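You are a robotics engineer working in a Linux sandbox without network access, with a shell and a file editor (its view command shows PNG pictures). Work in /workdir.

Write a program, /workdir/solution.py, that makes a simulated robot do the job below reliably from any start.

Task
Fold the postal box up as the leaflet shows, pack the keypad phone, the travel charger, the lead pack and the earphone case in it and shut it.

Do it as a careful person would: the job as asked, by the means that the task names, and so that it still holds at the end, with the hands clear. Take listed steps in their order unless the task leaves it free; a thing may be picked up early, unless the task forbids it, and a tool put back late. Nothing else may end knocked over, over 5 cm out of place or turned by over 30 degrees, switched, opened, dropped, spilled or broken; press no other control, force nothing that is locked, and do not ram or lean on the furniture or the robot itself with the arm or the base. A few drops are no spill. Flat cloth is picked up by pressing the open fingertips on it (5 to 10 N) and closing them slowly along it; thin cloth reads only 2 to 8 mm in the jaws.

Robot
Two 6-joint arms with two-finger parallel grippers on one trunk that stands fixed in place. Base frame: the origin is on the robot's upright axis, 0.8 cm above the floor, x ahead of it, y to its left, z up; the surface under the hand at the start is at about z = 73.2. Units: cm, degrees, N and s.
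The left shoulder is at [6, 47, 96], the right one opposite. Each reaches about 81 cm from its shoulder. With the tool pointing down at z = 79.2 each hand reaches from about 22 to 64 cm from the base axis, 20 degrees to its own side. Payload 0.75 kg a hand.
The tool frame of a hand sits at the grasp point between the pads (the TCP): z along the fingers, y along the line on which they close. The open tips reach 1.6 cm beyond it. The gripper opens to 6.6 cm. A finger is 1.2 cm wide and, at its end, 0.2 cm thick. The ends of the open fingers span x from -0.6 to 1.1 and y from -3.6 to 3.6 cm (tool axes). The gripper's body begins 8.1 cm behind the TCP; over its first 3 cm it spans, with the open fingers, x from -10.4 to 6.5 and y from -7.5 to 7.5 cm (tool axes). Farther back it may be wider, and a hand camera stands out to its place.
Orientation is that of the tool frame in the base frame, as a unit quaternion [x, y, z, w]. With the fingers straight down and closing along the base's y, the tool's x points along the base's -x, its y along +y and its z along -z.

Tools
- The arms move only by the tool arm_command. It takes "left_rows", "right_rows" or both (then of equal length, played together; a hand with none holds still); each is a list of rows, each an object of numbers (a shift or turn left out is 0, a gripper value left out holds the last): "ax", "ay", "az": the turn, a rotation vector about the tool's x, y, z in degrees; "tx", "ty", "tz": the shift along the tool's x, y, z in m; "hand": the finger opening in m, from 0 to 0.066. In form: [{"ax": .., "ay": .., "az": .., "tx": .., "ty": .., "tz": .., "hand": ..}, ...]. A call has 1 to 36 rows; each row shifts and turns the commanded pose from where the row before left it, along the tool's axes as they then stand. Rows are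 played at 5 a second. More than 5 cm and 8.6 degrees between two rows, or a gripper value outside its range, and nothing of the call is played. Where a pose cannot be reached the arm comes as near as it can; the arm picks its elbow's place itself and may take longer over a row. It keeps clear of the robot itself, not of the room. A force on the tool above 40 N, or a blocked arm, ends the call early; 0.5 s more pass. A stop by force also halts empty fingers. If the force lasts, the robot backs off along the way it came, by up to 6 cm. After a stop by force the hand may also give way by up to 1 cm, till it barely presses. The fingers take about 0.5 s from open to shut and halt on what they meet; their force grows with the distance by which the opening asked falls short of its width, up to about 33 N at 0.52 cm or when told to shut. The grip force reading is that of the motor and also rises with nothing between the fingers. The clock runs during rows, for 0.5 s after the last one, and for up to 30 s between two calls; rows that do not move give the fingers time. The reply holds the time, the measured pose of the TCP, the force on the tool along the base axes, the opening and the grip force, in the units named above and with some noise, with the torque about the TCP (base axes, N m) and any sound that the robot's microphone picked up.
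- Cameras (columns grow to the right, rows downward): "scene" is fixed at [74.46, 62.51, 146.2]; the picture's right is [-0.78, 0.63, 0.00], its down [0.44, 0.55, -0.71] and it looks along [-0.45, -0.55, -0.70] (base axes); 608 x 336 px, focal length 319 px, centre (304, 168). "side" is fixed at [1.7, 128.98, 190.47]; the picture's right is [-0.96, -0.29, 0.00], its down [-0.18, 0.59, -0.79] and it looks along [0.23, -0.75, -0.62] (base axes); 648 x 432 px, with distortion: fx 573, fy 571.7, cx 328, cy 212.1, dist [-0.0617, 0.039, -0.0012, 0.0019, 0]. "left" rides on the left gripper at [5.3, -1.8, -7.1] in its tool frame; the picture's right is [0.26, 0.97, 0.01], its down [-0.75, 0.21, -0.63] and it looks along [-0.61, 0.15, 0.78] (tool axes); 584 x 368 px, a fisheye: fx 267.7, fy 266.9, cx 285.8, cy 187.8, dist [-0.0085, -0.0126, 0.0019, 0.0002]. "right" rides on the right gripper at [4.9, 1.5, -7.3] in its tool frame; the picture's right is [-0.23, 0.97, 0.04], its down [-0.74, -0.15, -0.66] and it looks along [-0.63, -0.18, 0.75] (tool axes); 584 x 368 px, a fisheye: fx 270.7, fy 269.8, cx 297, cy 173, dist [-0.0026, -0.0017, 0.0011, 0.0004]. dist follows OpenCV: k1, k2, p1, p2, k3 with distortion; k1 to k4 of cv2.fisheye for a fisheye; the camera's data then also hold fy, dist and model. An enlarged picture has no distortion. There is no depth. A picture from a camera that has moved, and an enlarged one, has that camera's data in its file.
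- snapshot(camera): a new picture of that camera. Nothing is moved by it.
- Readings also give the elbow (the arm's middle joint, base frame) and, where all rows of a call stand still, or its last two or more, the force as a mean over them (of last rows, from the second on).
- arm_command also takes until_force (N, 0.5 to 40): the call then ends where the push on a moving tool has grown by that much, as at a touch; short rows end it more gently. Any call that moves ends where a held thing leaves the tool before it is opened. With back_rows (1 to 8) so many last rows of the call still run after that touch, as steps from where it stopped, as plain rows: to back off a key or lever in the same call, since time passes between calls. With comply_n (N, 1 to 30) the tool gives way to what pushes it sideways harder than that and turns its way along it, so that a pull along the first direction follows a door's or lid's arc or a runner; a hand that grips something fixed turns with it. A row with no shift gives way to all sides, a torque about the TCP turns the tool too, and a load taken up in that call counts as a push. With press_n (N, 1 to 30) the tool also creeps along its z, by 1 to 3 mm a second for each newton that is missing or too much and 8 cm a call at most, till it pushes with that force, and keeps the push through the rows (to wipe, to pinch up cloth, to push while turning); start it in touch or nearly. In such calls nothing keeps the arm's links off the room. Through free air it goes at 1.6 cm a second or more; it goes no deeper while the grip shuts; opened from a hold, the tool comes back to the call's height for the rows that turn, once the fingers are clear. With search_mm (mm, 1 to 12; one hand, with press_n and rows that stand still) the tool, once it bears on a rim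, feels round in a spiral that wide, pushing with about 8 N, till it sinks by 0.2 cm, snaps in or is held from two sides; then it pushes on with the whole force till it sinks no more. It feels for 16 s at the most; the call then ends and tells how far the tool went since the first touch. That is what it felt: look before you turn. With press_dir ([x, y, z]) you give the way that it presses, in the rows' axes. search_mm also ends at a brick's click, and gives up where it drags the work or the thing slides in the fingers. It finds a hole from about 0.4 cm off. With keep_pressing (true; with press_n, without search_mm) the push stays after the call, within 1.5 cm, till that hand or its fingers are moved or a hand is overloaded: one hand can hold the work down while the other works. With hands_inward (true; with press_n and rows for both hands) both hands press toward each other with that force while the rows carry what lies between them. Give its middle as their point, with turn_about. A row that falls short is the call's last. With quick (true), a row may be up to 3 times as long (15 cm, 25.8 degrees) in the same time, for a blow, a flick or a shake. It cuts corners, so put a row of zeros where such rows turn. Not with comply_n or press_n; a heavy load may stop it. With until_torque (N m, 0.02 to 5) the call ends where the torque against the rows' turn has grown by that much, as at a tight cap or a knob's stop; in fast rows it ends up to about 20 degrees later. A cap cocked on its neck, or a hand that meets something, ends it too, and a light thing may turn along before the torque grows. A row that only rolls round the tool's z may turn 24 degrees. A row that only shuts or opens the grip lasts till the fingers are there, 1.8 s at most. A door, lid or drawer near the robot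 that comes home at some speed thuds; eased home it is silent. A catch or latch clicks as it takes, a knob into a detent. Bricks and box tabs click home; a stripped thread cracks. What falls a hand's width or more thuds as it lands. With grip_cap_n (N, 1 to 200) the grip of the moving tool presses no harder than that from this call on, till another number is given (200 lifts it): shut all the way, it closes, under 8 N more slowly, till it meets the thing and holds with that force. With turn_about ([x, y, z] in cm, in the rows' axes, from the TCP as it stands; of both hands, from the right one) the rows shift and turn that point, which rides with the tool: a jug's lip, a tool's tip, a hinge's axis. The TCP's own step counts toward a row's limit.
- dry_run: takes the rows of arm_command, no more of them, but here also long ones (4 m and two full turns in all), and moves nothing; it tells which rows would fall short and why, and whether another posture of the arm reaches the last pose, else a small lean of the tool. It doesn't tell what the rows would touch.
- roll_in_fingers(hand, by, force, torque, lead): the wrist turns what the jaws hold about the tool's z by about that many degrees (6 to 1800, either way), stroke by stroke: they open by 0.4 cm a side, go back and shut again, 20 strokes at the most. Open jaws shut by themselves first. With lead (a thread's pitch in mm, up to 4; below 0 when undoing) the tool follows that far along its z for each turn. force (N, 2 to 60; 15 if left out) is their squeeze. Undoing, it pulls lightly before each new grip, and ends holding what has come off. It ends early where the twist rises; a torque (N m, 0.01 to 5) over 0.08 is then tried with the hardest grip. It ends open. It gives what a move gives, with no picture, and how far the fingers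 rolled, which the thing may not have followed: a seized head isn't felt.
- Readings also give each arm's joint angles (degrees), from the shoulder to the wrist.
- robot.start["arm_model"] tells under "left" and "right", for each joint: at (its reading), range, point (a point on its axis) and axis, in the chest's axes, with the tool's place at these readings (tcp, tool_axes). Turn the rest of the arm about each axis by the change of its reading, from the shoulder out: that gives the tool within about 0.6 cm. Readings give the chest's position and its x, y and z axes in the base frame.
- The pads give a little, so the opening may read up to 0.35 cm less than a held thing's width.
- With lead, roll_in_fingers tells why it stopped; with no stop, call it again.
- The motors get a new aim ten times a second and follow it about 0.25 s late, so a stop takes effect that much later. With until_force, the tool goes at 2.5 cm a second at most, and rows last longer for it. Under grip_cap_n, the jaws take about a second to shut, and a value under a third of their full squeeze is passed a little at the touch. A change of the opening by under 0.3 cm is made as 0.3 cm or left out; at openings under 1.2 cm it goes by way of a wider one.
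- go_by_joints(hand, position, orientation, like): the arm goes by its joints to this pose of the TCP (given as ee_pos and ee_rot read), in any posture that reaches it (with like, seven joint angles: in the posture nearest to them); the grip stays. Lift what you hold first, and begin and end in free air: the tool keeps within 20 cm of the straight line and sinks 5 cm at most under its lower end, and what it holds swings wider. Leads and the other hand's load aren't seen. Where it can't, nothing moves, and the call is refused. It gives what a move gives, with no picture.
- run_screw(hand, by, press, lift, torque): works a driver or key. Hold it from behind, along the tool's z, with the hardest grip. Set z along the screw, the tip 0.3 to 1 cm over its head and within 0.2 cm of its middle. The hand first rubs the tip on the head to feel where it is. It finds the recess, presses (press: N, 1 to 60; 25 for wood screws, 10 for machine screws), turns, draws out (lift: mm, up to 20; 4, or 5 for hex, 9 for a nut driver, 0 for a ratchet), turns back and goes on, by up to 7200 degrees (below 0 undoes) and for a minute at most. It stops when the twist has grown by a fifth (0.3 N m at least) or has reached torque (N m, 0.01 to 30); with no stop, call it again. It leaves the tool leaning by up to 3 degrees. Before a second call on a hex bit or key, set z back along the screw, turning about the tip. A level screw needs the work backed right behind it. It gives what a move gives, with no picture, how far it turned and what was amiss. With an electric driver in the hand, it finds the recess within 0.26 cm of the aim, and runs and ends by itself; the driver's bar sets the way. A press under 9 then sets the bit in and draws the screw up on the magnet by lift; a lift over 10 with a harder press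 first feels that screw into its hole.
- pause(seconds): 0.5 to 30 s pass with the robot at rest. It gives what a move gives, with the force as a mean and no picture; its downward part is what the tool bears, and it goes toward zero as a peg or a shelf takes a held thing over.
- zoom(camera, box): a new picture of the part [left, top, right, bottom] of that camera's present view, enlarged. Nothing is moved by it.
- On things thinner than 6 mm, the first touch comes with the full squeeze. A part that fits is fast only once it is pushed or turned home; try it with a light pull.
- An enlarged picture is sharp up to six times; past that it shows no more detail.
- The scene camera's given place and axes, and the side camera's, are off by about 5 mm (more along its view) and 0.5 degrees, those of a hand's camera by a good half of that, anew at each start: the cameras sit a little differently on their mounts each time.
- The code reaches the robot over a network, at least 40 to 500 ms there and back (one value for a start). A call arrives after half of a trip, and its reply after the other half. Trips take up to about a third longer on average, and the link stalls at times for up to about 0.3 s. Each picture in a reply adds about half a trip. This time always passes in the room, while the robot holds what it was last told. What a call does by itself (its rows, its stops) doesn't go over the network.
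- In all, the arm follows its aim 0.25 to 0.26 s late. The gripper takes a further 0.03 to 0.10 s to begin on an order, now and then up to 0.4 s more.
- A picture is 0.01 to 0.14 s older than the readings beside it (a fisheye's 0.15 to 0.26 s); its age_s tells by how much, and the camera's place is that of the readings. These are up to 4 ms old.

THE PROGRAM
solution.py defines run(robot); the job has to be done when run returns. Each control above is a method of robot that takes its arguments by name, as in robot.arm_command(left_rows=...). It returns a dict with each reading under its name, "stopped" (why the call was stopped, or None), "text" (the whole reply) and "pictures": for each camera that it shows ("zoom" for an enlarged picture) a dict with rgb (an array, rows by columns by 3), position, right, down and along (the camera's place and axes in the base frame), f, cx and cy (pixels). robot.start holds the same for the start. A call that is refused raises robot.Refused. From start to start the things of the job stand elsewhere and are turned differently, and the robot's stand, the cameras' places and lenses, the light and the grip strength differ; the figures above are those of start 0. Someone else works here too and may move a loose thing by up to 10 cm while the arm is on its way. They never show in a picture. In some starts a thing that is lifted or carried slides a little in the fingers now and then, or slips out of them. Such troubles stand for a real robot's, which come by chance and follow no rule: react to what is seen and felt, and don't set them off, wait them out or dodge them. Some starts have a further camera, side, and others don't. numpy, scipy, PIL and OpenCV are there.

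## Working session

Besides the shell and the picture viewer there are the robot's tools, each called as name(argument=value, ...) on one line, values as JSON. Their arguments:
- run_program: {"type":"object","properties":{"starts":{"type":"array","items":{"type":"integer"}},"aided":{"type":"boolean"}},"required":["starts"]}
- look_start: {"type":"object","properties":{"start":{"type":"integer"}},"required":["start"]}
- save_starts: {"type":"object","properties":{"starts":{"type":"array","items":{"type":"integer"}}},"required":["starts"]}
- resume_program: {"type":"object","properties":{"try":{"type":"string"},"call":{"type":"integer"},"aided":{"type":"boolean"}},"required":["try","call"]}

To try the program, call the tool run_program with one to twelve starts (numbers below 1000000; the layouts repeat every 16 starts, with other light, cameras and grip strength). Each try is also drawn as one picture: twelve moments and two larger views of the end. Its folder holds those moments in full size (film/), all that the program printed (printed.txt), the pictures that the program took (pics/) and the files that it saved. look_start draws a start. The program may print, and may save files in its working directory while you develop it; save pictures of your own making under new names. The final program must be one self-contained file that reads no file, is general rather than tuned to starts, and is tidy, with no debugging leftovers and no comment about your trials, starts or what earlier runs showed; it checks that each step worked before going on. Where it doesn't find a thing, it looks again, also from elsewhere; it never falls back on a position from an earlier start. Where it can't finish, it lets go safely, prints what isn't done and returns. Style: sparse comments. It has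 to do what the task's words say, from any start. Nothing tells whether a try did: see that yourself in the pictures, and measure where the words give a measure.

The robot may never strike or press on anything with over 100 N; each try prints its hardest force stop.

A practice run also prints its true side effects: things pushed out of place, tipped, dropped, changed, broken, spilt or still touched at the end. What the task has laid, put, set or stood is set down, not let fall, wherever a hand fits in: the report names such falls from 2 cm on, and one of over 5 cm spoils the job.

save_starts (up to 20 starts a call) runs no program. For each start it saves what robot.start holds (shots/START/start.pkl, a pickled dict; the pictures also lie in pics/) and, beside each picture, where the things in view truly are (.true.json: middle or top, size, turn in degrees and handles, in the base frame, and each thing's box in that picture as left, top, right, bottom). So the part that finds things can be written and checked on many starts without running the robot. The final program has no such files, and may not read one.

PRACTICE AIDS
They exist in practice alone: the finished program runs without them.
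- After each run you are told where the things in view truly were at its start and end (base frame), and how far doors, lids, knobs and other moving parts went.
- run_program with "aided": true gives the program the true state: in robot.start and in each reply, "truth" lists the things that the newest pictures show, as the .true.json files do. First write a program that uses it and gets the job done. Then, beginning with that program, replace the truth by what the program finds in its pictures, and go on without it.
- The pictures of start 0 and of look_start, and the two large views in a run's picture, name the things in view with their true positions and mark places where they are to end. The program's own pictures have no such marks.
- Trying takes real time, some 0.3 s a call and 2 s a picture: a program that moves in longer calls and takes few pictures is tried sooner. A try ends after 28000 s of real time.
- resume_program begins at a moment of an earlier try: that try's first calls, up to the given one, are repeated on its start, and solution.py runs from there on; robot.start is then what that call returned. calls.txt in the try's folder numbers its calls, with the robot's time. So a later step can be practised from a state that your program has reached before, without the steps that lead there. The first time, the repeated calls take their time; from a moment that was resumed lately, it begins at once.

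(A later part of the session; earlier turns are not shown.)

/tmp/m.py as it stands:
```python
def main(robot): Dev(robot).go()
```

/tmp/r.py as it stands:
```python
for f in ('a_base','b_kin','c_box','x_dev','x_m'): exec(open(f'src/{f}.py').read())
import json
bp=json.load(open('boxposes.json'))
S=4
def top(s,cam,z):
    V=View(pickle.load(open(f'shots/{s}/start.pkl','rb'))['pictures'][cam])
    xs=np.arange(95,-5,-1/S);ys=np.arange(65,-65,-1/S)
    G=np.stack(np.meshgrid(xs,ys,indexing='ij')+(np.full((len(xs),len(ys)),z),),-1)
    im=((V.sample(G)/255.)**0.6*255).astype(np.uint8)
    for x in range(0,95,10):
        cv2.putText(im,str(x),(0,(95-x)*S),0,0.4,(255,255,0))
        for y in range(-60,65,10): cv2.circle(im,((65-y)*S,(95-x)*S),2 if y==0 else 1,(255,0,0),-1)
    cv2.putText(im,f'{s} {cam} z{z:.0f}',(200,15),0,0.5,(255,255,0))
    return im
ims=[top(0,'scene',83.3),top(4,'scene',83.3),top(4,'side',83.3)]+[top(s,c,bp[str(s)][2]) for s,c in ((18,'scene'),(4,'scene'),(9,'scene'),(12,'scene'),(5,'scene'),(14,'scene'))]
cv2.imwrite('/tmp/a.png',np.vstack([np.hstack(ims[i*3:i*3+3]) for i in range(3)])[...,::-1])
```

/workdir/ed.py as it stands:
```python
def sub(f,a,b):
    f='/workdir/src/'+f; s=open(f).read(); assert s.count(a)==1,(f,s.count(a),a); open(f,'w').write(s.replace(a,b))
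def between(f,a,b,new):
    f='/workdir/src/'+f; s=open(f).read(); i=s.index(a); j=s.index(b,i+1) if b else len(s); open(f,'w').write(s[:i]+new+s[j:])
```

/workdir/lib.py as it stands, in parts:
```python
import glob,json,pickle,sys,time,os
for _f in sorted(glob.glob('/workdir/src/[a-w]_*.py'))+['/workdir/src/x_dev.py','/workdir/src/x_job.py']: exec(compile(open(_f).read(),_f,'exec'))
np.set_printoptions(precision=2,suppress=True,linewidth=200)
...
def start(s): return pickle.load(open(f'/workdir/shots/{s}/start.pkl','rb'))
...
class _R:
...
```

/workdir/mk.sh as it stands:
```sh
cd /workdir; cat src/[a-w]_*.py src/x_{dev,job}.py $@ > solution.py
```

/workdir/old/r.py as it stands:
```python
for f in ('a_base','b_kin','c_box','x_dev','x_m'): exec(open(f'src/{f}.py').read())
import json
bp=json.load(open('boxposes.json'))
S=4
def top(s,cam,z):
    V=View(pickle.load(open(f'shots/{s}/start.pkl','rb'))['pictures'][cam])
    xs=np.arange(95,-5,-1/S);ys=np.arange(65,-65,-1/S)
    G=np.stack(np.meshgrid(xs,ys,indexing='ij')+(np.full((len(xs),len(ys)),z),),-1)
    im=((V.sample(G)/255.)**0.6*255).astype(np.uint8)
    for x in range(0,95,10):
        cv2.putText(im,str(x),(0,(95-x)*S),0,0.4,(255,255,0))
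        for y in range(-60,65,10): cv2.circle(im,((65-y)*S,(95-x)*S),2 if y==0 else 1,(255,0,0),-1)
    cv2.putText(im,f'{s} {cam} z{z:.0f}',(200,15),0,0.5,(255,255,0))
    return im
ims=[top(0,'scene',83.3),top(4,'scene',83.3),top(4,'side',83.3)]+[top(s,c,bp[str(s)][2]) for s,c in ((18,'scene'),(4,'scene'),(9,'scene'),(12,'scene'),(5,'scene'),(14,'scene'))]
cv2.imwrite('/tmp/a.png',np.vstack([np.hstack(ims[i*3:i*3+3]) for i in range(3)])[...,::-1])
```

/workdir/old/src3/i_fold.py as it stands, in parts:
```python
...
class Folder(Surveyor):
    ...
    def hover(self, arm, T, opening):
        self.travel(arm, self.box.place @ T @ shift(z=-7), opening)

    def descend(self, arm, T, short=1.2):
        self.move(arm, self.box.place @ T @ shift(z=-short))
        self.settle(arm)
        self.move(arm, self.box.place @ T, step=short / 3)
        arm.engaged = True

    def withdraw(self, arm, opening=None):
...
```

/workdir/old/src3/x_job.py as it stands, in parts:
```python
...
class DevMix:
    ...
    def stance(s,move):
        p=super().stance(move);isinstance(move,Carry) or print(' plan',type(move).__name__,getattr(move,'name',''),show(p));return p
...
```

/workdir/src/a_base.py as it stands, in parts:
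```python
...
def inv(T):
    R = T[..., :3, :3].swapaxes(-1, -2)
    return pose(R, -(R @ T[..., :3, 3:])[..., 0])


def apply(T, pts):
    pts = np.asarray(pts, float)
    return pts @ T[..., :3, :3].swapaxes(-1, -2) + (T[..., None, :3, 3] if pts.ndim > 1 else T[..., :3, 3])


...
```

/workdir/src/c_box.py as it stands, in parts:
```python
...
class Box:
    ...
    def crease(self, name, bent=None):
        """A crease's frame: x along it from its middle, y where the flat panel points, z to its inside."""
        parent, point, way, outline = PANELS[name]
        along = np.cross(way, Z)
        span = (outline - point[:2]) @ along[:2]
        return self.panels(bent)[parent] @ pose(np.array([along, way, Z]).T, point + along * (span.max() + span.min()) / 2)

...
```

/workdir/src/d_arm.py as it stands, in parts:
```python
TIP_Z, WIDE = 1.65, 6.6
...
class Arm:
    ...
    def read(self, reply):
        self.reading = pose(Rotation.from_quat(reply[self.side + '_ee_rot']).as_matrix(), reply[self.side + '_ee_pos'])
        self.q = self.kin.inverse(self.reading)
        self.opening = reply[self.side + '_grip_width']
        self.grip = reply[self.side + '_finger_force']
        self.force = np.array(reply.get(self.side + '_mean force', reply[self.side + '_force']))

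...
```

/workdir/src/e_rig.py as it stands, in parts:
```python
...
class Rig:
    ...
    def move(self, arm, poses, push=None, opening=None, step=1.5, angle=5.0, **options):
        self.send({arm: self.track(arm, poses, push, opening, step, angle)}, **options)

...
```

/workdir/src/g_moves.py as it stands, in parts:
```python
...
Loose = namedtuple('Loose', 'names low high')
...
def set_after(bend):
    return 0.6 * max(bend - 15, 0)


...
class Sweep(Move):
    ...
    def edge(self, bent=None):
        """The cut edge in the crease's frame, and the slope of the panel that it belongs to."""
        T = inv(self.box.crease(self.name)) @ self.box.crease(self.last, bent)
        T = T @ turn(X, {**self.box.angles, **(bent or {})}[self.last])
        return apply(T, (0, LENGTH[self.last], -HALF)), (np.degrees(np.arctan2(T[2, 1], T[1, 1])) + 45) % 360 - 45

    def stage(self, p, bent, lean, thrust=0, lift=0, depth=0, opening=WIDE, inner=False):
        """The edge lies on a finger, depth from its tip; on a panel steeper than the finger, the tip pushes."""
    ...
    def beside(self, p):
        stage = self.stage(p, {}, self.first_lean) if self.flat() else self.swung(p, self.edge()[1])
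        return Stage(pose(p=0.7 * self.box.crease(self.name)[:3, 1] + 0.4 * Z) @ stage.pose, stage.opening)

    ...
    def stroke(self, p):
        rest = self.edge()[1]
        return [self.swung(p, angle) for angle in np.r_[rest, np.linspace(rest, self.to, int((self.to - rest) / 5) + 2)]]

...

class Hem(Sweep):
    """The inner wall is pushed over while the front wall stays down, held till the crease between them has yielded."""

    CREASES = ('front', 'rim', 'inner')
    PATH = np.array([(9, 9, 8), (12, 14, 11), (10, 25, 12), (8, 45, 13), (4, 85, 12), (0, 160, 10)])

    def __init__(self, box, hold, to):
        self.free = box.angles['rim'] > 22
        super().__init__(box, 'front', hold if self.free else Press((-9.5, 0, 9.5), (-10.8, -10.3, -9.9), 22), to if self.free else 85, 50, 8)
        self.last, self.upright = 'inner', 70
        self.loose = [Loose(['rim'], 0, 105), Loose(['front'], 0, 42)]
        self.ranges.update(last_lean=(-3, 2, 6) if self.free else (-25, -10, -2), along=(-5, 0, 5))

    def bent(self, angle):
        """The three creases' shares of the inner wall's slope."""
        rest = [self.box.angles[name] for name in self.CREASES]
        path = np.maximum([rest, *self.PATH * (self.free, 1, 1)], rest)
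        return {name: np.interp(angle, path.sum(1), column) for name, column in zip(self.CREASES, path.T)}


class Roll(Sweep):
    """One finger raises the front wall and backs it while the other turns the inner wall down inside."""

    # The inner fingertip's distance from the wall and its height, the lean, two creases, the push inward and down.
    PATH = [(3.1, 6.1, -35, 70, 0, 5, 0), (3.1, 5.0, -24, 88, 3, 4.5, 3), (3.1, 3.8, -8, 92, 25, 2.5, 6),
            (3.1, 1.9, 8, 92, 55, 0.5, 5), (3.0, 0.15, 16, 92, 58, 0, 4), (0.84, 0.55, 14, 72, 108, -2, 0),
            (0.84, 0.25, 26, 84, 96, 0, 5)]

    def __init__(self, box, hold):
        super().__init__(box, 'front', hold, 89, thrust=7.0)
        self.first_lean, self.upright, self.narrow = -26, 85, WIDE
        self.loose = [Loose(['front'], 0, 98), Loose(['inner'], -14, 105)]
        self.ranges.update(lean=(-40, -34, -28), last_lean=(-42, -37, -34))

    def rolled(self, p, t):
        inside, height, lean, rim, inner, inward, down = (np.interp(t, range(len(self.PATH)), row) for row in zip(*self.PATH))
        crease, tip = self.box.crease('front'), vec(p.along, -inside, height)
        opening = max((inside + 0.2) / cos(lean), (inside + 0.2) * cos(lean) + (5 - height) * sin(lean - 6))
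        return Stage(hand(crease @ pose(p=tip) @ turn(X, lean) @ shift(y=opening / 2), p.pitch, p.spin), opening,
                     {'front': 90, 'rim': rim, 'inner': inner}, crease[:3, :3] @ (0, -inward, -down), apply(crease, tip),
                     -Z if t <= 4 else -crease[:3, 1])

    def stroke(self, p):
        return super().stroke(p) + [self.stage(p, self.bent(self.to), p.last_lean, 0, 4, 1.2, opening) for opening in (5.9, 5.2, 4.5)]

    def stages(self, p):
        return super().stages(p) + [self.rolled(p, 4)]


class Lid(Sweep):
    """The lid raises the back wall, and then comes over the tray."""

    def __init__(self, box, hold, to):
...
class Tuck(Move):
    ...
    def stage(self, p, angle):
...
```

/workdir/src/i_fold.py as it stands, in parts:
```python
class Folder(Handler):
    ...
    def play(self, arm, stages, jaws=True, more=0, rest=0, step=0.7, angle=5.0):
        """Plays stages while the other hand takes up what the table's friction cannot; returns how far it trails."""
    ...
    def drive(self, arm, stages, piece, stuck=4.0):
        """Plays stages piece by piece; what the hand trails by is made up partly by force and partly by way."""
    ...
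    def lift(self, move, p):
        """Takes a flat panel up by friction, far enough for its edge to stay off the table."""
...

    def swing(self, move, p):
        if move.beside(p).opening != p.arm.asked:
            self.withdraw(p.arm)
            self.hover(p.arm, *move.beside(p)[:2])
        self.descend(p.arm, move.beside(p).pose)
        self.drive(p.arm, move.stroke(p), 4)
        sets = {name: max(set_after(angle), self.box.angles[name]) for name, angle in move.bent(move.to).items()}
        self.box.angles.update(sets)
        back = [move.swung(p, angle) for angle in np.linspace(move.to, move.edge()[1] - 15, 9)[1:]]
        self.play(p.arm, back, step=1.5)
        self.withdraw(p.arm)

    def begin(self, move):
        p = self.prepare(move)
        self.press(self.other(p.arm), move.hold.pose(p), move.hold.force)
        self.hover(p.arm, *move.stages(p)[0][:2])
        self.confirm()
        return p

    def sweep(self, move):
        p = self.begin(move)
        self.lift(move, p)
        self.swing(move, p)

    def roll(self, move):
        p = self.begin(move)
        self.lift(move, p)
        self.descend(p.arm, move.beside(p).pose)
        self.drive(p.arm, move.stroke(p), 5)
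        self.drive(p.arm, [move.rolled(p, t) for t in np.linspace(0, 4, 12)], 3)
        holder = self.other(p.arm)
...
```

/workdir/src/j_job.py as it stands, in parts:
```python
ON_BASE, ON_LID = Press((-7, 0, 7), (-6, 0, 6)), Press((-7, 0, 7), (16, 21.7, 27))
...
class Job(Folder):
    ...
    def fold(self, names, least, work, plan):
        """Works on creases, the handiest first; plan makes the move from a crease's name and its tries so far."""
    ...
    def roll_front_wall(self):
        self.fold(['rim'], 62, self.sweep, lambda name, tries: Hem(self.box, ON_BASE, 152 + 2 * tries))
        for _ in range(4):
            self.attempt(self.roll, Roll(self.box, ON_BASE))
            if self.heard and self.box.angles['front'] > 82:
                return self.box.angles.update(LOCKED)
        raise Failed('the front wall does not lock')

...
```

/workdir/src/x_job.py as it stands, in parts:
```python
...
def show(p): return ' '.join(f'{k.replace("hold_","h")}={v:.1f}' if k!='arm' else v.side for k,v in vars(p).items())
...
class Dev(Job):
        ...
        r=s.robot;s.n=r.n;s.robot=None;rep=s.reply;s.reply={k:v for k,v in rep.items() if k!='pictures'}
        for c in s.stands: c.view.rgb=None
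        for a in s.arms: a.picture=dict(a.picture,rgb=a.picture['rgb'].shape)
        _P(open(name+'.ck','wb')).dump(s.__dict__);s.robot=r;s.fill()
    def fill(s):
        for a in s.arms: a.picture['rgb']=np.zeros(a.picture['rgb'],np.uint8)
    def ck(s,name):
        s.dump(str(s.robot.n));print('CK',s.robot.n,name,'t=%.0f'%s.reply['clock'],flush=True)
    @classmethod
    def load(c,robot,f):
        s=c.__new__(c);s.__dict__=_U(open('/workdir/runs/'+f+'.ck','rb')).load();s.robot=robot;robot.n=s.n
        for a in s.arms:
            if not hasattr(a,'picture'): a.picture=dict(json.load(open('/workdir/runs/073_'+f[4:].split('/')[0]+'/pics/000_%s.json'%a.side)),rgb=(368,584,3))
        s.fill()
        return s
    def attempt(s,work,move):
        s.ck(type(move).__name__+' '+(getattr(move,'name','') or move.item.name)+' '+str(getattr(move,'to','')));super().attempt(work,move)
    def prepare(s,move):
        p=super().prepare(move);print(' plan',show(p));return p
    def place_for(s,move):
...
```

```bash
cd /workdir; cp -r src old/src4; cat > /tmp/e.py <<'EOF'
exec(open('ed.py').read())
between('g_moves.py','class Hem(Sweep):','    def rolled(self, p, t):','''class Roll(Sweep):
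    """The inner finger raises the front wall against the sides and turns the inner wall down; the outer one comes to back it."""

    # The inner fingertip's distance from the wall and its height, the lean, two creases, the push inward and down.
    PATH = [(3.1, 6.0, -35, 70, 0, 5, 1), (3.1, 5.0, -24, 88, 3, 4.5, 3), (3.1, 3.8, -8, 92, 25, 2.5, 6),
            (3.1, 1.9, 8, 92, 55, 0.5, 5), (3.0, 0.15, 16, 92, 58, 0, 4), (0.84, 0.55, 14, 72, 108, -2, 0),
            (0.84, 0.25, 26, 84, 96, 0, 5)]

    def __init__(self, box, hold):
        # A wall that is already curled is raised by the outer finger.
        self.curled = box.angles['rim'] + box.angles['inner'] > 58
        super().__init__(box, 'front', hold, 89 if self.curled else 163, 48, 3.5)
        self.last, self.upright, self.narrow = 'front' if self.curled else 'inner', 85, WIDE
        self.loose = [Loose(['front'], 0, 98), Loose(['rim', 'inner'], 0, 98)]
        self.ranges.update(lean=(-40, -34, -28), last_lean=(-42, -37, -34))

    def bent(self, angle):
        if self.curled:
            return {'front': angle}
        front, rim, inner = (self.box.angles[name] for name in ('front', 'rim', 'inner'))
        flex = np.clip((angle - front - rim - inner) / 5, 0, 6)
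        front = min(angle - rim - inner - 2 * flex, 93)
        return {'front': front, 'rim': angle - front - inner - flex, 'inner': inner + flex}

    def swung(self, p, angle):
        if self.curled:
            return super().swung(p, angle)
        depth = np.interp(angle, (55, 95), (min(self.edge()[0][2], 1.5), 2.3))
        return self.stage(p, self.bent(angle), p.last_lean, np.interp(angle, (15, 60), (1.5, 0)), np.interp(angle, (100, 120), (1, 4)),
                          depth, np.interp(angle, (50, 85), (0, 4)), True)

''')
sub('g_moves.py','''        return super().stroke(p) + [self.stage(p, self.bent(self.to), p.last_lean, 0, 4, 1.2, opening) for opening in (5.9, 5.2, 4.5)]
''','''        closing = [self.stage(p, self.bent(self.to), p.last_lean, 0, 4, 1.2, opening) for opening in (5.9, 5.2, 4.5)]
        return super().stroke(p) + closing * int(self.curled)
''')
sub('i_fold.py','''    def swing(self, move, p):
        if move.beside(p).opening != p.arm.asked:
            self.withdraw(p.arm)
            self.hover(p.arm, *move.beside(p)[:2])
        self.descend(p.arm, move.beside(p).pose)
        self.drive(p.arm, move.stroke(p), 4)
        sets = {name: max(set_after(angle), self.box.angles[name]) for name, angle in move.bent(move.to).items()}
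        self.box.angles.update(sets)
        back = [move.swung(p, angle) for angle in np.linspace(move.to, move.edge()[1] - 15, 9)[1:]]
        self.play(p.arm, back, step=1.5)
        self.withdraw(p.arm)

''','')
sub('i_fold.py','''    def sweep(self, move):
        p = self.begin(move)
        self.lift(move, p)
        self.swing(move, p)

    def roll(self, move):
        p = self.begin(move)
        self.lift(move, p)
        self.descend(p.arm, move.beside(p).pose)
        self.drive(p.arm, move.stroke(p), 5)
''','''    def swing(self, move):
        p = self.begin(move)
        self.lift(move, p)
        if move.beside(p).opening != p.arm.asked:
            self.withdraw(p.arm)
            self.hover(p.arm, *move.beside(p)[:2])
        self.descend(p.arm, move.beside(p).pose)
        self.drive(p.arm, move.stroke(p), 4)
        return p

    def sweep(self, move):
        p = self.swing(move)
        self.box.angles.update({name: max(set_after(angle), self.box.angles[name]) for name, angle in move.bent(move.to).items()})
        self.play(p.arm, [move.swung(p, angle) for angle in np.linspace(move.to, move.edge()[1] - 15, 9)[1:]], step=1.5)
        self.withdraw(p.arm)

    def roll(self, move):
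        p = self.swing(move)
''')
sub('j_job.py',"""        self.fold(['rim'], 62, self.sweep, lambda name, tries: Hem(self.box, ON_BASE, 152 + 2 * tries))
""","")
sub('x_job.py',"    def attempt(s,work,move):","""    @classmethod
    def auto(c,robot,*names):
        return c.load(robot,min(names,key=lambda f:abs(c.load(robot,f).reply['clock']-robot.start['clock'])))
    def attempt(s,work,move):""")
EOF
cat ed.py; python /tmp/e.py; sed -n '/^class Roll/,/^class Lid/p' src/g_moves.py | tail -32; grep "^CK.*Hem" runs/081_start32/dev.txt | head -1
cat > /tmp/t.py <<'EOF'
exec(open('/workdir/lib.py').read())
J=Dev.load(_R(),'081_start39/457');m=Roll(J.box,ON_BASE);p=J.stance(m);print(show(p))
J.box.angles['front']=12;m=Roll(J.box,ON_BASE);p=J.stance(m);print(show(p));C=inv(J.box.crease('front'))
for s in m.stroke(p)[::3]+m.stroke(p)[-1:]+[m.rolled(p,0),m.rolled(p,1)]: print({k:round(v) for k,v in s.bent.items()},apply(C,s.point)[1:],round(s.opening,1),[apply(C@s.pose,(0.28,k*s.opening/2,TIP_Z))[1:] for k in (1,-1)],(C[:3,:3]@s.push)[1:])
EOF
OMP_NUM_THREADS=1 python /tmp/t.py
```

```text
def sub(f,a,b):
    f='/workdir/src/'+f; s=open(f).read(); assert s.count(a)==1,(f,s.count(a),a); open(f,'w').write(s.replace(a,b))
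def between(f,a,b,new):
    f='/workdir/src/'+f; s=open(f).read(); i=s.index(a); j=s.index(b,i+1) if b else len(s); open(f,'w').write(s[:i]+new+s[j:])
    def bent(self, angle):
        if self.curled:
            return {'front': angle}
        front, rim, inner = (self.box.angles[name] for name in ('front', 'rim', 'inner'))
        flex = np.clip((angle - front - rim - inner) / 5, 0, 6)
        front = min(angle - rim - inner - 2 * flex, 93)
        return {'front': front, 'rim': angle - front - inner - flex, 'inner': inner + flex}

    def swung(self, p, angle):
        if self.curled:
            return super().swung(p, angle)
        depth = np.interp(angle, (55, 95), (min(self.edge()[0][2], 1.5), 2.3))
        return self.stage(p, self.bent(angle), p.last_lean, np.interp(angle, (15, 60), (1.5, 0)), np.interp(angle, (100, 120), (1, 4)),
                          depth, np.interp(angle, (50, 85), (0, 4)), True)

    def rolled(self, p, t):
        inside, height, lean, rim, inner, inward, down = (np.interp(t, range(len(self.PATH)), row) for row in zip(*self.PATH))
        crease, tip = self.box.crease('front'), vec(p.along, -inside, height)
        opening = max((inside + 0.2) / cos(lean), (inside + 0.2) * cos(lean) + (5 - height) * sin(lean - 6))
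        return Stage(hand(crease @ pose(p=tip) @ turn(X, lean) @ shift(y=opening / 2), p.pitch, p.spin), opening,
                     {'front': 90, 'rim': rim, 'inner': inner}, crease[:3, :3] @ (0, -inward, -down), apply(crease, tip),
                     -Z if t <= 4 else -crease[:3, 1])

    def stroke(self, p):
        closing = [self.stage(p, self.bent(self.to), p.last_lean, 0, 4, 1.2, opening) for opening in (5.9, 5.2, 4.5)]
        return super().stroke(p) + closing * int(self.curled)

    def stages(self, p):
        return super().stages(p) + [self.rolled(p, 4)]


class Lid(Sweep):
CK 525 Hem front 85 t=737
along=-3.0 pitch=-8.8 lean=-34.1 last_lean=-36.2 spin=0.0 hx=-3.0 hy=5.5 hturn=42.5 hlean=-23.1 hpitch=2.0 fault=0.6 score=0.9 left
along=-2.7 pitch=-9.8 lean=-33.4 last_lean=-35.2 spin=0.0 hx=-1.9 hy=6.0 hturn=122.6 hlean=3.2 hpitch=19.8 fault=0.6 score=0.9 left
{'front': 12, 'rim': 0, 'inner': 0} [9.62 0.49] 0.0 [array([9.67, 0.56]), array([9.67, 0.56])] [-1.68  0.67]
{'front': 18, 'rim': 2, 'inner': 2} [9.26 1.81] 0.0 [array([9.31, 1.87]), array([9.31, 1.87])] [-1.55  0.46]
{'front': 27, 'rim': 5, 'inner': 5} [8.39 3.65] 0.0 [array([8.44, 3.72]), array([8.44, 3.72])] [-1.23  0.34]
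{'front': 39, 'rim': 6, 'inner': 6} [6.95 5.51] 0.1 [array([7.09, 5.52]), array([7.  , 5.58])] [-0.97  0.4 ]
{'front': 54, 'rim': 6, 'inner': 6} [4.92 6.91] 1.8 [array([6.42, 5.95]), array([4.97, 6.98])] [-0.91  0.41]
{'front': 68, 'rim': 6, 'inner': 6} [2.57 7.66] 3.5 [array([5.44, 5.74]), array([2.62, 7.73])] [-0.99  0.17]
{'front': 83, 'rim': 6, 'inner': 6} [0.58 7.77] 4.0 [array([3.9 , 5.54]), array([0.63, 7.84])] [-1.   -0.08]
{'front': 93, 'rim': 10, 'inner': 6} [-1.02  7.69] 4.0 [array([2.3 , 5.46]), array([-0.98,  7.76])] [-2.28 -0.8 ]
{'front': 93, 'rim': 25, 'inner': 6} [-1.71  7.41] 4.0 [array([1.61, 5.18]), array([-1.66,  7.48])] [-3.31 -2.24]
{'front': 93, 'rim': 40, 'inner': 6} [-2.3   6.96] 4.0 [array([1.02, 4.73]), array([-2.25,  7.03])] [-2.64 -3.  ]
{'front': 93, 'rim': 54, 'inner': 6} [-2.76  6.38] 4.0 [array([0.56, 4.14]), array([-2.71,  6.45])] [-1.8  -3.57]
{'front': 93, 'rim': 64, 'inner': 6} [-2.98  5.93] 4.0 [array([0.34, 3.7 ]), array([-2.93,  6.  ])] [-1.17 -3.83]
{'front': 90, 'rim': 70, 'inner': 0} [-3.1  6. ] 4.0 [array([0.25, 3.76]), array([-3.05,  6.07])] [-5. -1.]
{'front': 90, 'rim': 88, 'inner': 3} [-3.1  5. ] 3.6 [array([0.23, 3.61]), array([-3.07,  5.08])] [-4.5 -3. ]
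```

```bash
cd /workdir; echo "def main(robot): Dev.auto(robot,'081_start39/457','081_start34/525','081_start32/525').go('roll_front_wall')" > /tmp/r.py; bash mk.sh /tmp/r.py; grep -h "^CK 525" runs/081_start3[24]/dev.txt
```

```text
CK 525 Hem front 85 t=737
CK 525 Hem front 85 t=743
```

resume_program(try="081_start39", call=457, aided=true)

```text
start 39: the program ran to its end; ended at 1023 s after 76 calls; force stops 0; side effects: none; picture: runs/082_start39/film.png
truly, at the start (base frame, cm): postal box middle [40.8, -4.3, 74.8], turned 177.0 degrees; keypad phone middle [38.4, 22.9, 75.4], turned -122.0 degrees; postal box inside top [40.8, -4.5, 74.9], turned 177.0 degrees; travel charger middle [61.0, 7.6, 75.7], turned 135.0 degrees; lead pack middle [33.0, -45.4, 75.6], turned -12.0 degrees; earphone case middle [49.0, -43.4, 75.6], turned 149.0 degrees; postal box right front ear middle [27.8, 7.7, 74.8], turned to -0.0 degrees (shut 90.0, open 0.0); postal box front wall middle [41.4, 6.8, 74.8], turned to -0.0 degrees (shut 90.0, open 0.0); postal box wall top middle [41.6, 9.6, 74.8], turned to -0.0 degrees (shut 90.0, open 0.0); postal box inner wall middle [41.7, 12.3, 74.8], turned to -0.0 degrees (shut 90.0, open 0.0); postal box lid middle [39.5, -26.0, 74.8], turned to 0.0 degrees (shut 90.0, open 0.0); postal box lid flap middle [39.0, -36.2, 74.8], turned to 0.0 degrees (shut 90.0, open 0.0); postal box right lid wing middle [26.9, -25.6, 74.8], turned to 0.0 degrees (shut 90.0, open 0.0); postal box right side middle [27.2, -3.6, 74.8], turned to 0.0 degrees (shut 90.0, open 0.0); postal box back wall middle [40.2, -15.4, 74.8], turned to -0.0 degrees (shut 90.0, open 0.0); postal box right back ear middle [26.6, -14.6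, 74.8], turned to 0.0 degrees (shut 90.0, open 0.0)
truly, at the end (base frame, cm): postal box middle [41.9, -4.1, 74.8], turned 172.0 degrees; keypad phone middle [38.4, 22.9, 75.4], turned -122.0 degrees; postal box inside top [41.9, -4.2, 74.9], turned 172.0 degrees; travel charger middle [61.0, 7.6, 75.7], turned 135.0 degrees; lead pack middle [32.4, -53.5, 75.6], turned -11.0 degrees; earphone case middle [50.0, -46.8, 75.6], turned 150.0 degrees; postal box wall top middle [43.1, 4.2, 79.7], turned to 80.0 degrees (shut 90.0, open 0.0); postal box inner wall middle [43.0, 3.8, 77.4], turned to 99.0 degrees (shut 90.0, open 0.0); postal box front wall middle [43.1, 4.5, 77.2], turned to 89.5 degrees (shut 90.0, open 0.0); postal box left back ear middle [49.0, -13.6, 77.2], turned to 88.0 degrees (shut 90.0, open 0.0); postal box back wall middle [40.3, -15.1, 74.8], turned to -0.0 degrees (shut 90.0, open 0.0); postal box right front ear middle [35.0, 5.4, 77.2], turned to 89.6 degrees (shut 90.0, open 0.0); postal box right back ear middle [32.4, -11.2, 77.2], turned to 88.1 degrees (shut 90.0, open 0.0); postal box left front ear middle [51.2, 3.0, 77.2], turned to 89.6 degrees (shut 90.0, open 0.0); postal box right side middle [30.9, -2.5, 77.2], turned to 90.5 degrees (shut 90.0, open 0.0); postal box left side middle [52.9, -5.7, 77.2], turned to 90.3 degrees (shut 90.0, open 0.0)
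truly, parts that move: postal box right front ear turns from 90 (shut) to 0 (open) degrees: -0 at the start, -78.1 to 168.1 on the way, 89.6 at the end; postal box front wall turns from 90 (shut) to 0 (open) degrees: -0 at the start, -0 to 90.6 on the way, 89.5 at the end; postal box wall top turns from 90 (shut) to 0 (open) degrees: -0 at the start, -1.5 to 97.3 on the way, 80 at the end; postal box inner wall turns from 90 (shut) to 0 (open) degrees: -0 at the start, -1.1 to 110.1 on the way, 99 at the end; postal box lid turns from 90 (shut) to 0 (open) degrees: 0 at the start, 0 to 0 on the way, -0 at the end; postal box lid flap turns from 90 (shut) to 0 (open) degrees: 0 at the start, 0 to 0 on the way, 0 at the end; postal box right lid wing turns from 90 (shut) to 0 (open) degrees: 0 at the start, 0 to 0 on the way, 0 at the end; postal box right side turns from 90 (shut) to 0 (open) degrees: 0 at the start, 0 to 161 on the way, 90.5 at the end
```

```bash
cd /workdir; r=$(ls runs | tail -1); echo $r; cat runs/$r/dev.txt | tr -s ' ' | cut -c1-150 | head -70
```

```text
082_start39
CK 457 Roll front 163 t=872
 place [41.5 -5. ] -175.0 -> [40.6 -3.9] 170.0 fault 0.1
 look 467 [41.5 -4.9] -175.0 d0.09 ag0.84 
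 . 473 e [-0. 0.1 0. ] w 0.2 m0.0 box [ 0.8 -1.2 -0. ] -15 0 
 look 479 [40.6 -3.8] 170.0 d0.11 ag0.91 
 plan along=0.5 pitch=-14.8 lean=-33.9 last_lean=-36.2 spin=0.0 hx=-3.4 hy=5.1 hturn=72.6 hlean=-5.6 hpitch=21.1 fault=0.1 score=0.3 left
 look 490 [40.5 -4. ] 170.0 d0.04 ag0.87 
 . 495 e [0.1 0.2 0.1] w 6.61 m0.0 box [-0. 0.1 -0. ] -1 0 
 . 496 front 36/10 rim 6/-0 inner 6/0 e [0.2 0.4 0. ] w 6.61 m0.0 box [-0. 0.1 -0. ] -1 0 
 . 497 e [-0.1 0. 0.2] w 6.61 m0.0 box [ 0.1 0.1 -0. ] -1 0 
 look 501 [40.5 -4.1] 170.0 d0.12 ag0.87 front=4/5 rim=-1/-2 inner=1/-1
 . 508 front 10/9 rim 1/-0 inner 3/-1 e [ 0.2 -0.1 -0.4] w 0.0 m0.0 box [ 0. 0.1 -0. ] 0 0 
 . 509 front 22/19 rim 5/5 inner 7/4 e [ 0.1 -0.3 -0.3] w 0.0 m1.0 box [ 0. 0.1 -0. ] 0 0 
 . 510 front 42/35 rim 5/12 inner 7/11 e [ 0.1 -0.1 0. ] w 0.35 m1.6 box [ 0. 0.1 -0. ] 0 0 
 . 511 front 62/61 rim 5/9 inner 7/8 e [0.1 0.3 0.3] w 2.64 m1.7 box [ 0. 0.1 -0. ] 0 0 
 . 512 front 82/81 rim 5/7 inner 7/6 e [0.2 0.1 0.1] w 4.0 m1.2 box [ 0. 0.1 -0. ] 0 0 
 . 513 front 93/91 rim 14/13 inner 7/10 e [ 0.2 -0. 0. ] w 3.97 m1.1 box [ 0. 0.1 -0. ] 0 0 
 . 514 front 93/91 rim 34/31 inner 7/12 e [0.2 0.1 0. ] w 4.03 m1.1 box [ 0. 0.1 -0. ] 0 0 
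 . 515 front 93/91 rim 54/50 inner 7/12 e [0.2 0.1 0. ] w 4.09 m1.2 box [ 0. 0.1 -0. ] 0 0 
 . 516 front 93/91 rim 63/59 inner 7/12 e [0.2 0. 0.1] w 4.12 m1.3 box [ 0. 0.1 -0. ] 0 0 
 . 517 front 90/91 rim 83/69 inner 2/11 e [0.3 0.4 0.3] w 3.77 m0.0 box [-0. 0.2 -0. ] 0 0 
 . 518 front 90/91 rim 91/96 inner 21/11 e [0.2 0.4 0. ] w 3.39 m1.1 box [-0. 0.2 -0. ] 0 0 
 . 519 front 90/90 rim 92/97 inner 52/46 e [ 0.4 0.3 -0.4] w 3.33 m1.3 box [-0. 0.2 -0. ] 0 0 
 . 520 front 90/90 rim 92/97 inner 58/48 e [ 0.5 0.4 -0. ] w 4.06 m0.2 box [-0. 0.2 -0. ] 0 0 
 . 522 front 90/91 rim 72/76 inner 108/90 e [-0.9 -0.9 0.3] w 2.52 m0.0 box [-1.3 -1.6 0.2] 0 1 
 . 524 front 90/90 rim 84/80 inner 96/101 e [-0.8 -0.5 0.1] w 2.15 m0.0 box [-1.5 -0.7 -0. ] 1 1 CLICK
 . 526 front 90/90 rim 92/80 inner 56/99 e [-0.3 -0.3 -0.4] w 3.6 m0.0 box [-1.2 -0. -0. ] 2 0 CLICK
 look 533 [41.8 -4.5] 172.0 d0.17 ag0.87 front=88/90 rim=71/80! inner=74/99!
DONE roll_front_wall 533 t=1020 front=90 rim=84 inner=95 side+=89 front ear+=90 back ear+=87 side-=89 front ear-=90 back ear-=87
```

```bash
cd /workdir; python - <<'EOF'
exec(open('ed.py').read())
sub('g_moves.py','(min(self.edge()[0][2], 1.5), 2.3))','(min(self.edge()[0][2], 1.5), 2.7))')
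EOF
bash mk.sh /tmp/m.py
```

```text
(no output)
```

run_program(starts=[39,32,34,36], aided=true)

```text
start 39: the program ran to its end; ended at 2151 s after 1099 calls; force stops 4, the hardest at 46 N; side effects: none; picture: runs/083_start39/film.png
truly, at the start (base frame, cm): postal box middle [40.8, -4.3, 74.8], turned 177.0 degrees; keypad phone middle [38.4, 22.9, 75.4], turned -122.0 degrees; postal box inside top [40.8, -4.5, 74.9], turned 177.0 degrees; travel charger middle [61.0, 7.6, 75.7], turned 135.0 degrees; lead pack middle [33.0, -45.4, 75.6], turned -12.0 degrees; earphone case middle [49.0, -43.4, 75.6], turned 149.0 degrees; postal box right front ear middle [27.8, 7.7, 74.8], turned to -0.0 degrees (shut 90.0, open 0.0); postal box front wall middle [41.4, 6.8, 74.8], turned to -0.0 degrees (shut 90.0, open 0.0); postal box wall top middle [41.6, 9.6, 74.8], turned to -0.0 degrees (shut 90.0, open 0.0); postal box inner wall middle [41.7, 12.3, 74.8], turned to -0.0 degrees (shut 90.0, open 0.0); postal box lid middle [39.5, -26.0, 74.8], turned to 0.0 degrees (shut 90.0, open 0.0); postal box lid flap middle [39.0, -36.2, 74.8], turned to 0.0 degrees (shut 90.0, open 0.0); postal box right lid wing middle [26.9, -25.6, 74.8], turned to 0.0 degrees (shut 90.0, open 0.0); postal box right side middle [27.2, -3.6, 74.8], turned to 0.0 degrees (shut 90.0, open 0.0); postal box back wall middle [40.2, -15.4, 74.8], turned to -0.0 degrees (shut 90.0, open 0.0); postal box right back ear middle [26.6, -14.6, 74.8], turned to 0.0 degrees (shut 90.0, open 0.0)
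truly, at the end (base frame, cm): postal box middle [52.8, 1.5, 74.8], turned 178.0 degrees; keypad phone middle [56.5, -2.5, 75.7], turned 97.0 degrees; postal box inside top [52.8, 1.3, 74.9], turned 178.0 degrees; travel charger middle [47.2, 4.8, 76.0], turned 89.0 degrees; lead pack middle [56.2, 4.2, 75.9], turned -91.0 degrees; earphone case middle [46.1, -1.2, 75.9], turned -1.0 degrees; postal box lid middle [52.4, -8.2, 86.6], turned to 51.5 degrees (shut 90.0, open 0.0); postal box wall top middle [53.1, 9.9, 79.7], turned to 80.5 degrees (shut 90.0, open 0.0); postal box front wall middle [53.2, 10.2, 77.2], turned to 89.5 degrees (shut 90.0, open 0.0); postal box inner wall middle [53.1, 9.5, 77.4], turned to 98.5 degrees (shut 90.0, open 0.0); postal box lid flap middle [52.5, -4.3, 94.5], turned to 74.5 degrees (shut 90.0, open 0.0); postal box right lid wing middle [41.5, -5.9, 86.4], turned to 82.9 degrees (shut 90.0, open 0.0); postal box left lid wing middle [63.3, -6.8, 86.4], turned to 84.6 degrees (shut 90.0, open 0.0); postal box back wall middle [52.3, -8.7, 76.7], turned to 52.1 degrees (shut 90.0, open 0.0); postal box right back ear middle [44.0, -6.5, 77.3], turned to 87.9 degrees (shut 90.0, open 0.0); postal box left back ear middle [60.8, -7.3, 77.2], turned to 86.6 degrees (shut 90.0, open 0.0)
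truly, parts that move: postal box right front ear turns from 90 (shut) to 0 (open) degrees: -0 at the start, -78.2 to 166.5 on the way, 89.6 at the end; postal box front wall turns from 90 (shut) to 0 (open) degrees: -0 at the start, -0 to 90.9 on the way, 89.5 at the end; postal box wall top turns from 90 (shut) to 0 (open) degrees: -0 at the start, -1.5 to 98.8 on the way, 80.5 at the end; postal box inner wall turns from 90 (shut) to 0 (open) degrees: -0 at the start, -1.1 to 110.7 on the way, 98.5 at the end; postal box lid turns from 90 (shut) to 0 (open) degrees: 0 at the start, -0.4 to 86.9 on the way, 51.5 at the end; postal box lid flap turns from 90 (shut) to 0 (open) degrees: 0 at the start, 0 to 130.6 on the way, 74.5 at the end; postal box right lid wing turns from 90 (shut) to 0 (open) degrees: 0 at the start, 0 to 172 on the way, 82.9 at the end; postal box right side turns from 90 (shut) to 0 (open) degrees: 0 at the start, 0 to 160.9 on the way, 88.7 at the end
Traceback (most recent call last):
  File "solution.py", line 1949, in shut_lid
    self.fold(['lid'], 87, self.shut, lambda name, tries: Shut(self.box))
    ~~~~~~~~~^^^^^^^^^^^^^^^^^^^^^^^^^^^^^^^^^^^^^^^^^^^^^^^^^^^^^^^^^^^^
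  File "solution.py", line 1896, in fold
    raise Failed(f'the {name} does not stay folded')
<run_path>.Failed: the lid does not stay folded

start 32: the program ran to its end; ended at 1972 s after 1326 calls; force stops 2, the hardest at 49 N; side effects: post box lid is still touched; picture: runs/083_start32/film.png
truly, at the start (base frame, cm): postal box middle [42.2, -13.6, 73.3], turned -3.0 degrees; keypad phone middle [62.6, 30.7, 74.0], turned 178.0 degrees; postal box inside top [42.3, -13.4, 73.5], turned -3.0 degrees; travel charger middle [32.8, 31.3, 74.2], turned -72.0 degrees; lead pack middle [48.9, -38.0, 74.2], turned -176.0 degrees; earphone case middle [39.4, -38.6, 74.2], turned 81.0 degrees; postal box wall top middle [41.5, -27.5, 73.3], turned to -0.0 degrees (shut 90.0, open 0.0); postal box inner wall middle [41.3, -30.2, 73.3], turned to -0.0 degrees (shut 90.0, open 0.0); postal box front wall middle [41.6, -24.7, 73.3], turned to -0.0 degrees (shut 90.0, open 0.0); postal box left lid wing middle [30.9, 9.1, 73.3], turned to 0.0 degrees (shut 90.0, open 0.0); postal box lid middle [43.5, 8.1, 73.3], turned to 0.0 degrees (shut 90.0, open 0.0); postal box left back ear middle [29.3, -1.8, 73.3], turned to 0.0 degrees (shut 90.0, open 0.0); postal box right front ear middle [55.2, -25.6, 73.3], turned to -0.0 degrees (shut 90.0, open 0.0); postal box lid flap middle [44.1, 18.2, 73.3], turned to 0.0 degrees (shut 90.0, open 0.0); postal box left front ear middle [28.0, -24.1, 73.3], turned to -0.0 degrees (shut 90.0, open 0.0); postal box back wall middle [42.9, -2.5, 73.3], turned to -0.0 degrees (shut 90.0, open 0.0)
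truly, at the end (base frame, cm): postal box middle [41.2, 4.2, 73.3], turned 1.0 degrees; keypad phone middle [37.0, 7.6, 74.3], turned 93.0 degrees; postal box inside top [41.2, 4.4, 73.5], turned 1.0 degrees; travel charger middle [46.1, 0.8, 74.5], turned 88.0 degrees; lead pack middle [36.4, 0.9, 74.5], turned 93.0 degrees; earphone case middle [46.6, 8.1, 74.5], turned 179.0 degrees; postal box lid middle [41.0, 16.1, 84.4], turned to 57.7 degrees (shut 90.0, open 0.0); postal box lid flap middle [41.0, 13.5, 93.0], turned to 72.7 degrees (shut 90.0, open 0.0); postal box wall top middle [41.3, -4.2, 78.3], turned to 81.2 degrees (shut 90.0, open 0.0); postal box front wall middle [41.3, -4.5, 75.8], turned to 89.5 degrees (shut 90.0, open 0.0); postal box inner wall middle [41.3, -3.8, 75.9], turned to 97.8 degrees (shut 90.0, open 0.0); postal box left lid wing middle [30.4, 14.0, 84.6], turned to 92.0 degrees (shut 90.0, open 0.0); postal box left front ear middle [33.2, -4.3, 75.7], turned to 89.6 degrees (shut 90.0, open 0.0); postal box right lid wing middle [51.7, 14.4, 84.6], turned to 90.0 degrees (shut 90.0, open 0.0); postal box back wall middle [41.0, 14.8, 74.8], turned to 37.0 degrees (shut 90.0, open 0.0); postal box left back ear middle [32.7, 12.4, 75.7], turned to 88.5 degrees (shut 90.0, open 0.0)
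truly, parts that move: postal box wall top turns from 90 (shut) to 0 (open) degrees: -0 at the start, -0.1 to 98.4 on the way, 81.2 at the end; postal box inner wall turns from 90 (shut) to 0 (open) degrees: -0 at the start, -0 to 111.3 on the way, 97.8 at the end; postal box front wall turns from 90 (shut) to 0 (open) degrees: -0 at the start, -0 to 90.6 on the way, 89.5 at the end; postal box left lid wing turns from 90 (shut) to 0 (open) degrees: 0 at the start, 0 to 167 on the way, 92 at the end; postal box lid turns from 90 (shut) to 0 (open) degrees: 0 at the start, -0.4 to 87.8 on the way, 57.7 at the end; postal box left back ear turns from 90 (shut) to 0 (open) degrees: 0 at the start, -77.3 to 167.4 on the way, 88.5 at the end; postal box right front ear turns from 90 (shut) to 0 (open) degrees: -0 at the start, -78.8 to 165.4 on the way, 89.6 at the end; postal box lid flap turns from 90 (shut) to 0 (open) degrees: 0 at the start, 0 to 133 on the way, 72.7 at the end
Traceback (most recent call last):
  File "solution.py", line 1949, in shut_lid
    self.fold(['lid'], 87, self.shut, lambda name, tries: Shut(self.box))
    ~~~~~~~~~^^^^^^^^^^^^^^^^^^^^^^^^^^^^^^^^^^^^^^^^^^^^^^^^^^^^^^^^^^^^
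  File "solution.py", line 1896, in fold
    raise Failed(f'the {name} does not stay folded')
<run_path>.Failed: the lid does not stay folded

start 34: the program ran to its end; ended at 1124 s after 699 calls; force stops 0; side effects: none; picture: runs/083_start34/film.png
truly, at the start (base frame, cm): postal box middle [38.7, -1.3, 74.0], turned 140.0 degrees; keypad phone middle [38.5, 40.2, 74.7], turned -29.0 degrees; postal box inside top [38.6, -1.5, 74.1], turned 140.0 degrees; travel charger middle [25.7, 26.3, 74.9], turned -51.0 degrees; lead pack middle [52.4, -27.7, 74.8], turned -64.0 degrees; earphone case middle [60.1, -41.7, 74.9], turned 87.0 degrees; postal box right front ear middle [35.5, 16.0, 74.0], turned to -0.0 degrees (shut 90.0, open 0.0); postal box left back ear middle [42.0, -18.5, 74.0], turned to 0.0 degrees (shut 90.0, open 0.0); postal box right side middle [28.3, 7.4, 74.0], turned to 0.0 degrees (shut 90.0, open 0.0); postal box left lid wing middle [34.2, -26.3, 74.0], turned to 0.0 degrees (shut 90.0, open 0.0); postal box back wall middle [31.5, -9.8, 74.0], turned to -0.0 degrees (shut 90.0, open 0.0); postal box lid middle [24.7, -18.0, 74.0], turned to -0.0 degrees (shut 90.0, open 0.0); postal box front wall middle [45.9, 7.2, 74.0], turned to -0.0 degrees (shut 90.0, open 0.0); postal box wall top middle [47.7, 9.3, 74.0], turned to -0.0 degrees (shut 90.0, open 0.0); postal box left side middle [49.1, -10.1, 74.0], turned to 0.0 degrees (shut 90.0, open 0.0); postal box inner wall middle [49.4, 11.4, 74.0], turned to -0.0 degrees (shut 90.0, open 0.0)
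truly, at the end (base frame, cm): postal box middle [43.8, -4.8, 74.0], turned 172.0 degrees; keypad phone middle [38.5, 40.2, 74.7], turned -29.0 degrees; postal box inside top [43.8, -5.0, 74.1], turned 172.0 degrees; travel charger middle [25.7, 26.3, 74.9], turned -51.0 degrees; lead pack middle [49.0, -42.3, 74.8], turned -63.0 degrees; earphone case middle [60.1, -41.7, 74.9], turned 87.0 degrees; postal box inner wall middle [45.3, 5.8, 80.8], turned to 37.1 degrees (shut 90.0, open 0.0); postal box wall top middle [45.4, 6.7, 78.3], turned to 22.8 degrees (shut 90.0, open 0.0); postal box front wall middle [45.2, 5.2, 76.0], turned to 54.1 degrees (shut 90.0, open 0.0); postal box right front ear middle [36.4, 4.9, 76.9], turned to 84.5 degrees (shut 90.0, open 0.0); postal box back wall middle [42.3, -15.8, 74.0], turned to -0.0 degrees (shut 90.0, open 0.0); postal box right back ear middle [33.9, -12.1, 76.9], turned to 85.7 degrees (shut 90.0, open 0.0); postal box left back ear middle [51.6, -14.2, 77.0], turned to 90.5 degrees (shut 90.0, open 0.0); postal box right side middle [32.4, -3.2, 76.4], turned to 80.6 degrees (shut 90.0, open 0.0); postal box left front ear middle [53.8, 2.5, 77.0], turned to 84.8 degrees (shut 90.0, open 0.0); postal box left side middle [55.4, -6.4, 76.4], turned to 77.1 degrees (shut 90.0, open 0.0)
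truly, parts that move: postal box right front ear turns from 90 (shut) to 0 (open) degrees: -0 at the start, -78.9 to 166.8 on the way, 84.5 at the end; postal box left back ear turns from 90 (shut) to 0 (open) degrees: 0 at the start, -78.4 to 172 on the way, 90.5 at the end; postal box right side turns from 90 (shut) to 0 (open) degrees: 0 at the start, 0 to 161.4 on the way, 80.6 at the end; postal box left lid wing turns from 90 (shut) to 0 (open) degrees: 0 at the start, 0 to 0.1 on the way, 0.1 at the end; postal box back wall turns from 90 (shut) to 0 (open) degrees: -0 at the start, -0.7 to 3.7 on the way, -0 at the end; postal box lid turns from 90 (shut) to 0 (open) degrees: -0 at the start, -0.1 to 0.1 on the way, 0 at the end; postal box front wall turns from 90 (shut) to 0 (open) degrees: -0 at the start, -0 to 100.9 on the way, 54.1 at the end; postal box wall top turns from 90 (shut) to 0 (open) degrees: -0 at the start, -0 to 82.4 on the way, 22.8 at the end
Traceback (most recent call last):
  File "solution.py", line 2037, in go
    getattr(s,s.step)();print('DONE',s.step,s.robot.n,'t=%.0f'%s.reply['clock'],' '.join('%s=%.0f'%kv for kv in s.box.angles.items() if kv[1]))
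    ~~~~~~~~~~~~~~~~~^^
  File "solution.py", line 1912, in roll_front_wall
    raise Failed('the front wall does not lock')
<run_path>.Failed: the front wall does not lock

start 36: the program ran to its end; ended at 2288 s after 1343 calls; force stops 4, the hardest at 46 N; side effects: none; picture: runs/083_start36/film.png
truly, at the start (base frame, cm): postal box middle [31.4, -5.3, 74.6], turned 155.0 degrees; keypad phone middle [34.4, 35.5, 75.2], turned 55.0 degrees; postal box inside top [31.3, -5.4, 74.7], turned 155.0 degrees; travel charger middle [45.7, -45.8, 75.5], turned 134.0 degrees; lead pack middle [48.8, -36.0, 75.5], turned 154.0 degrees; earphone case middle [48.8, 23.0, 75.5], turned -8.0 degrees; postal box wall top middle [37.2, 7.4, 74.6], turned to -0.0 degrees (shut 90.0, open 0.0); postal box front wall middle [36.1, 4.8, 74.6], turned to -0.0 degrees (shut 90.0, open 0.0); postal box inner wall middle [38.4, 9.8, 74.6], turned to -0.0 degrees (shut 90.0, open 0.0); postal box right front ear middle [23.8, 10.7, 74.6], turned to -0.0 degrees (shut 90.0, open 0.0); postal box left lid wing middle [33.5, -30.6, 74.6], turned to 0.0 degrees (shut 90.0, open 0.0); postal box right side middle [19.0, 0.5, 74.6], turned to 0.0 degrees (shut 90.0, open 0.0); postal box left front ear middle [48.5, -0.8, 74.6], turned to -0.0 degrees (shut 90.0, open 0.0); postal box left back ear middle [39.0, -21.0, 74.6], turned to 0.0 degrees (shut 90.0, open 0.0); postal box left side middle [43.7, -11.0, 74.6], turned to 0.0 degrees (shut 90.0, open 0.0); postal box back wall middle [26.7, -15.3, 74.6], turned to -0.0 degrees (shut 90.0, open 0.0)
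truly, at the end (base frame, cm): postal box middle [42.5, 6.1, 74.6], turned -167.0 degrees; keypad phone middle [46.5, 3.5, 75.5], turned -67.0 degrees; postal box inside top [42.6, 5.9, 74.7], turned -167.0 degrees; travel charger middle [36.2, 7.8, 75.8], turned -77.0 degrees; lead pack middle [45.8, 9.9, 75.8], turned -76.0 degrees; earphone case middle [36.5, 2.9, 75.8], turned 5.0 degrees; postal box lid middle [44.6, -3.4, 86.4], turned to 51.9 degrees (shut 90.0, open 0.0); postal box wall top middle [40.7, 14.2, 79.5], turned to 81.7 degrees (shut 90.0, open 0.0); postal box front wall middle [40.6, 14.5, 77.0], turned to 89.5 degrees (shut 90.0, open 0.0); postal box inner wall middle [40.8, 13.8, 77.2], turned to 97.4 degrees (shut 90.0, open 0.0); postal box lid flap middle [43.8, 0.4, 94.9], turned to 55.8 degrees (shut 90.0, open 0.0); postal box right lid wing middle [33.5, -3.9, 86.2], turned to 82.8 degrees (shut 90.0, open 0.0); postal box back wall middle [44.7, -3.9, 76.5], turned to 52.1 degrees (shut 90.0, open 0.0); postal box left lid wing middle [54.8, 0.8, 86.2], turned to 84.5 degrees (shut 90.0, open 0.0); postal box right back ear middle [36.1, -3.8, 77.1], turned to 91.6 degrees (shut 90.0, open 0.0); postal box left back ear middle [52.6, -0.4, 77.0], turned to 86.5 degrees (shut 90.0, open 0.0)
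truly, parts that move: postal box wall top turns from 90 (shut) to 0 (open) degrees: -0 at the start, -1.3 to 98.8 on the way, 81.7 at the end; postal box front wall turns from 90 (shut) to 0 (open) degrees: -0 at the start, -0 to 91 on the way, 89.5 at the end; postal box inner wall turns from 90 (shut) to 0 (open) degrees: -0 at the start, -0.9 to 110.2 on the way, 97.4 at the end; postal box right front ear turns from 90 (shut) to 0 (open) degrees: -0 at the start, -78.9 to 172 on the way, 89.6 at the end; postal box left lid wing turns from 90 (shut) to 0 (open) degrees: 0 at the start, 0 to 172 on the way, 84.5 at the end; postal box right side turns from 90 (shut) to 0 (open) degrees: 0 at the start, 0 to 161.7 on the way, 88.8 at the end; postal box left front ear turns from 90 (shut) to 0 (open) degrees: -0 at the start, -78.9 to 172 on the way, 89.6 at the end; postal box left back ear turns from 90 (shut) to 0 (open) degrees: 0 at the start, -78.9 to 167.9 on the way, 86.5 at the end
Traceback (most recent call last):
  File "solution.py", line 1949, in shut_lid
    self.fold(['lid'], 87, self.shut, lambda name, tries: Shut(self.box))
    ~~~~~~~~~^^^^^^^^^^^^^^^^^^^^^^^^^^^^^^^^^^^^^^^^^^^^^^^^^^^^^^^^^^^^
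  File "solution.py", line 1896, in fold
    raise Failed(f'the {name} does not stay folded')
<run_path>.Failed: the lid does not stay folded
```

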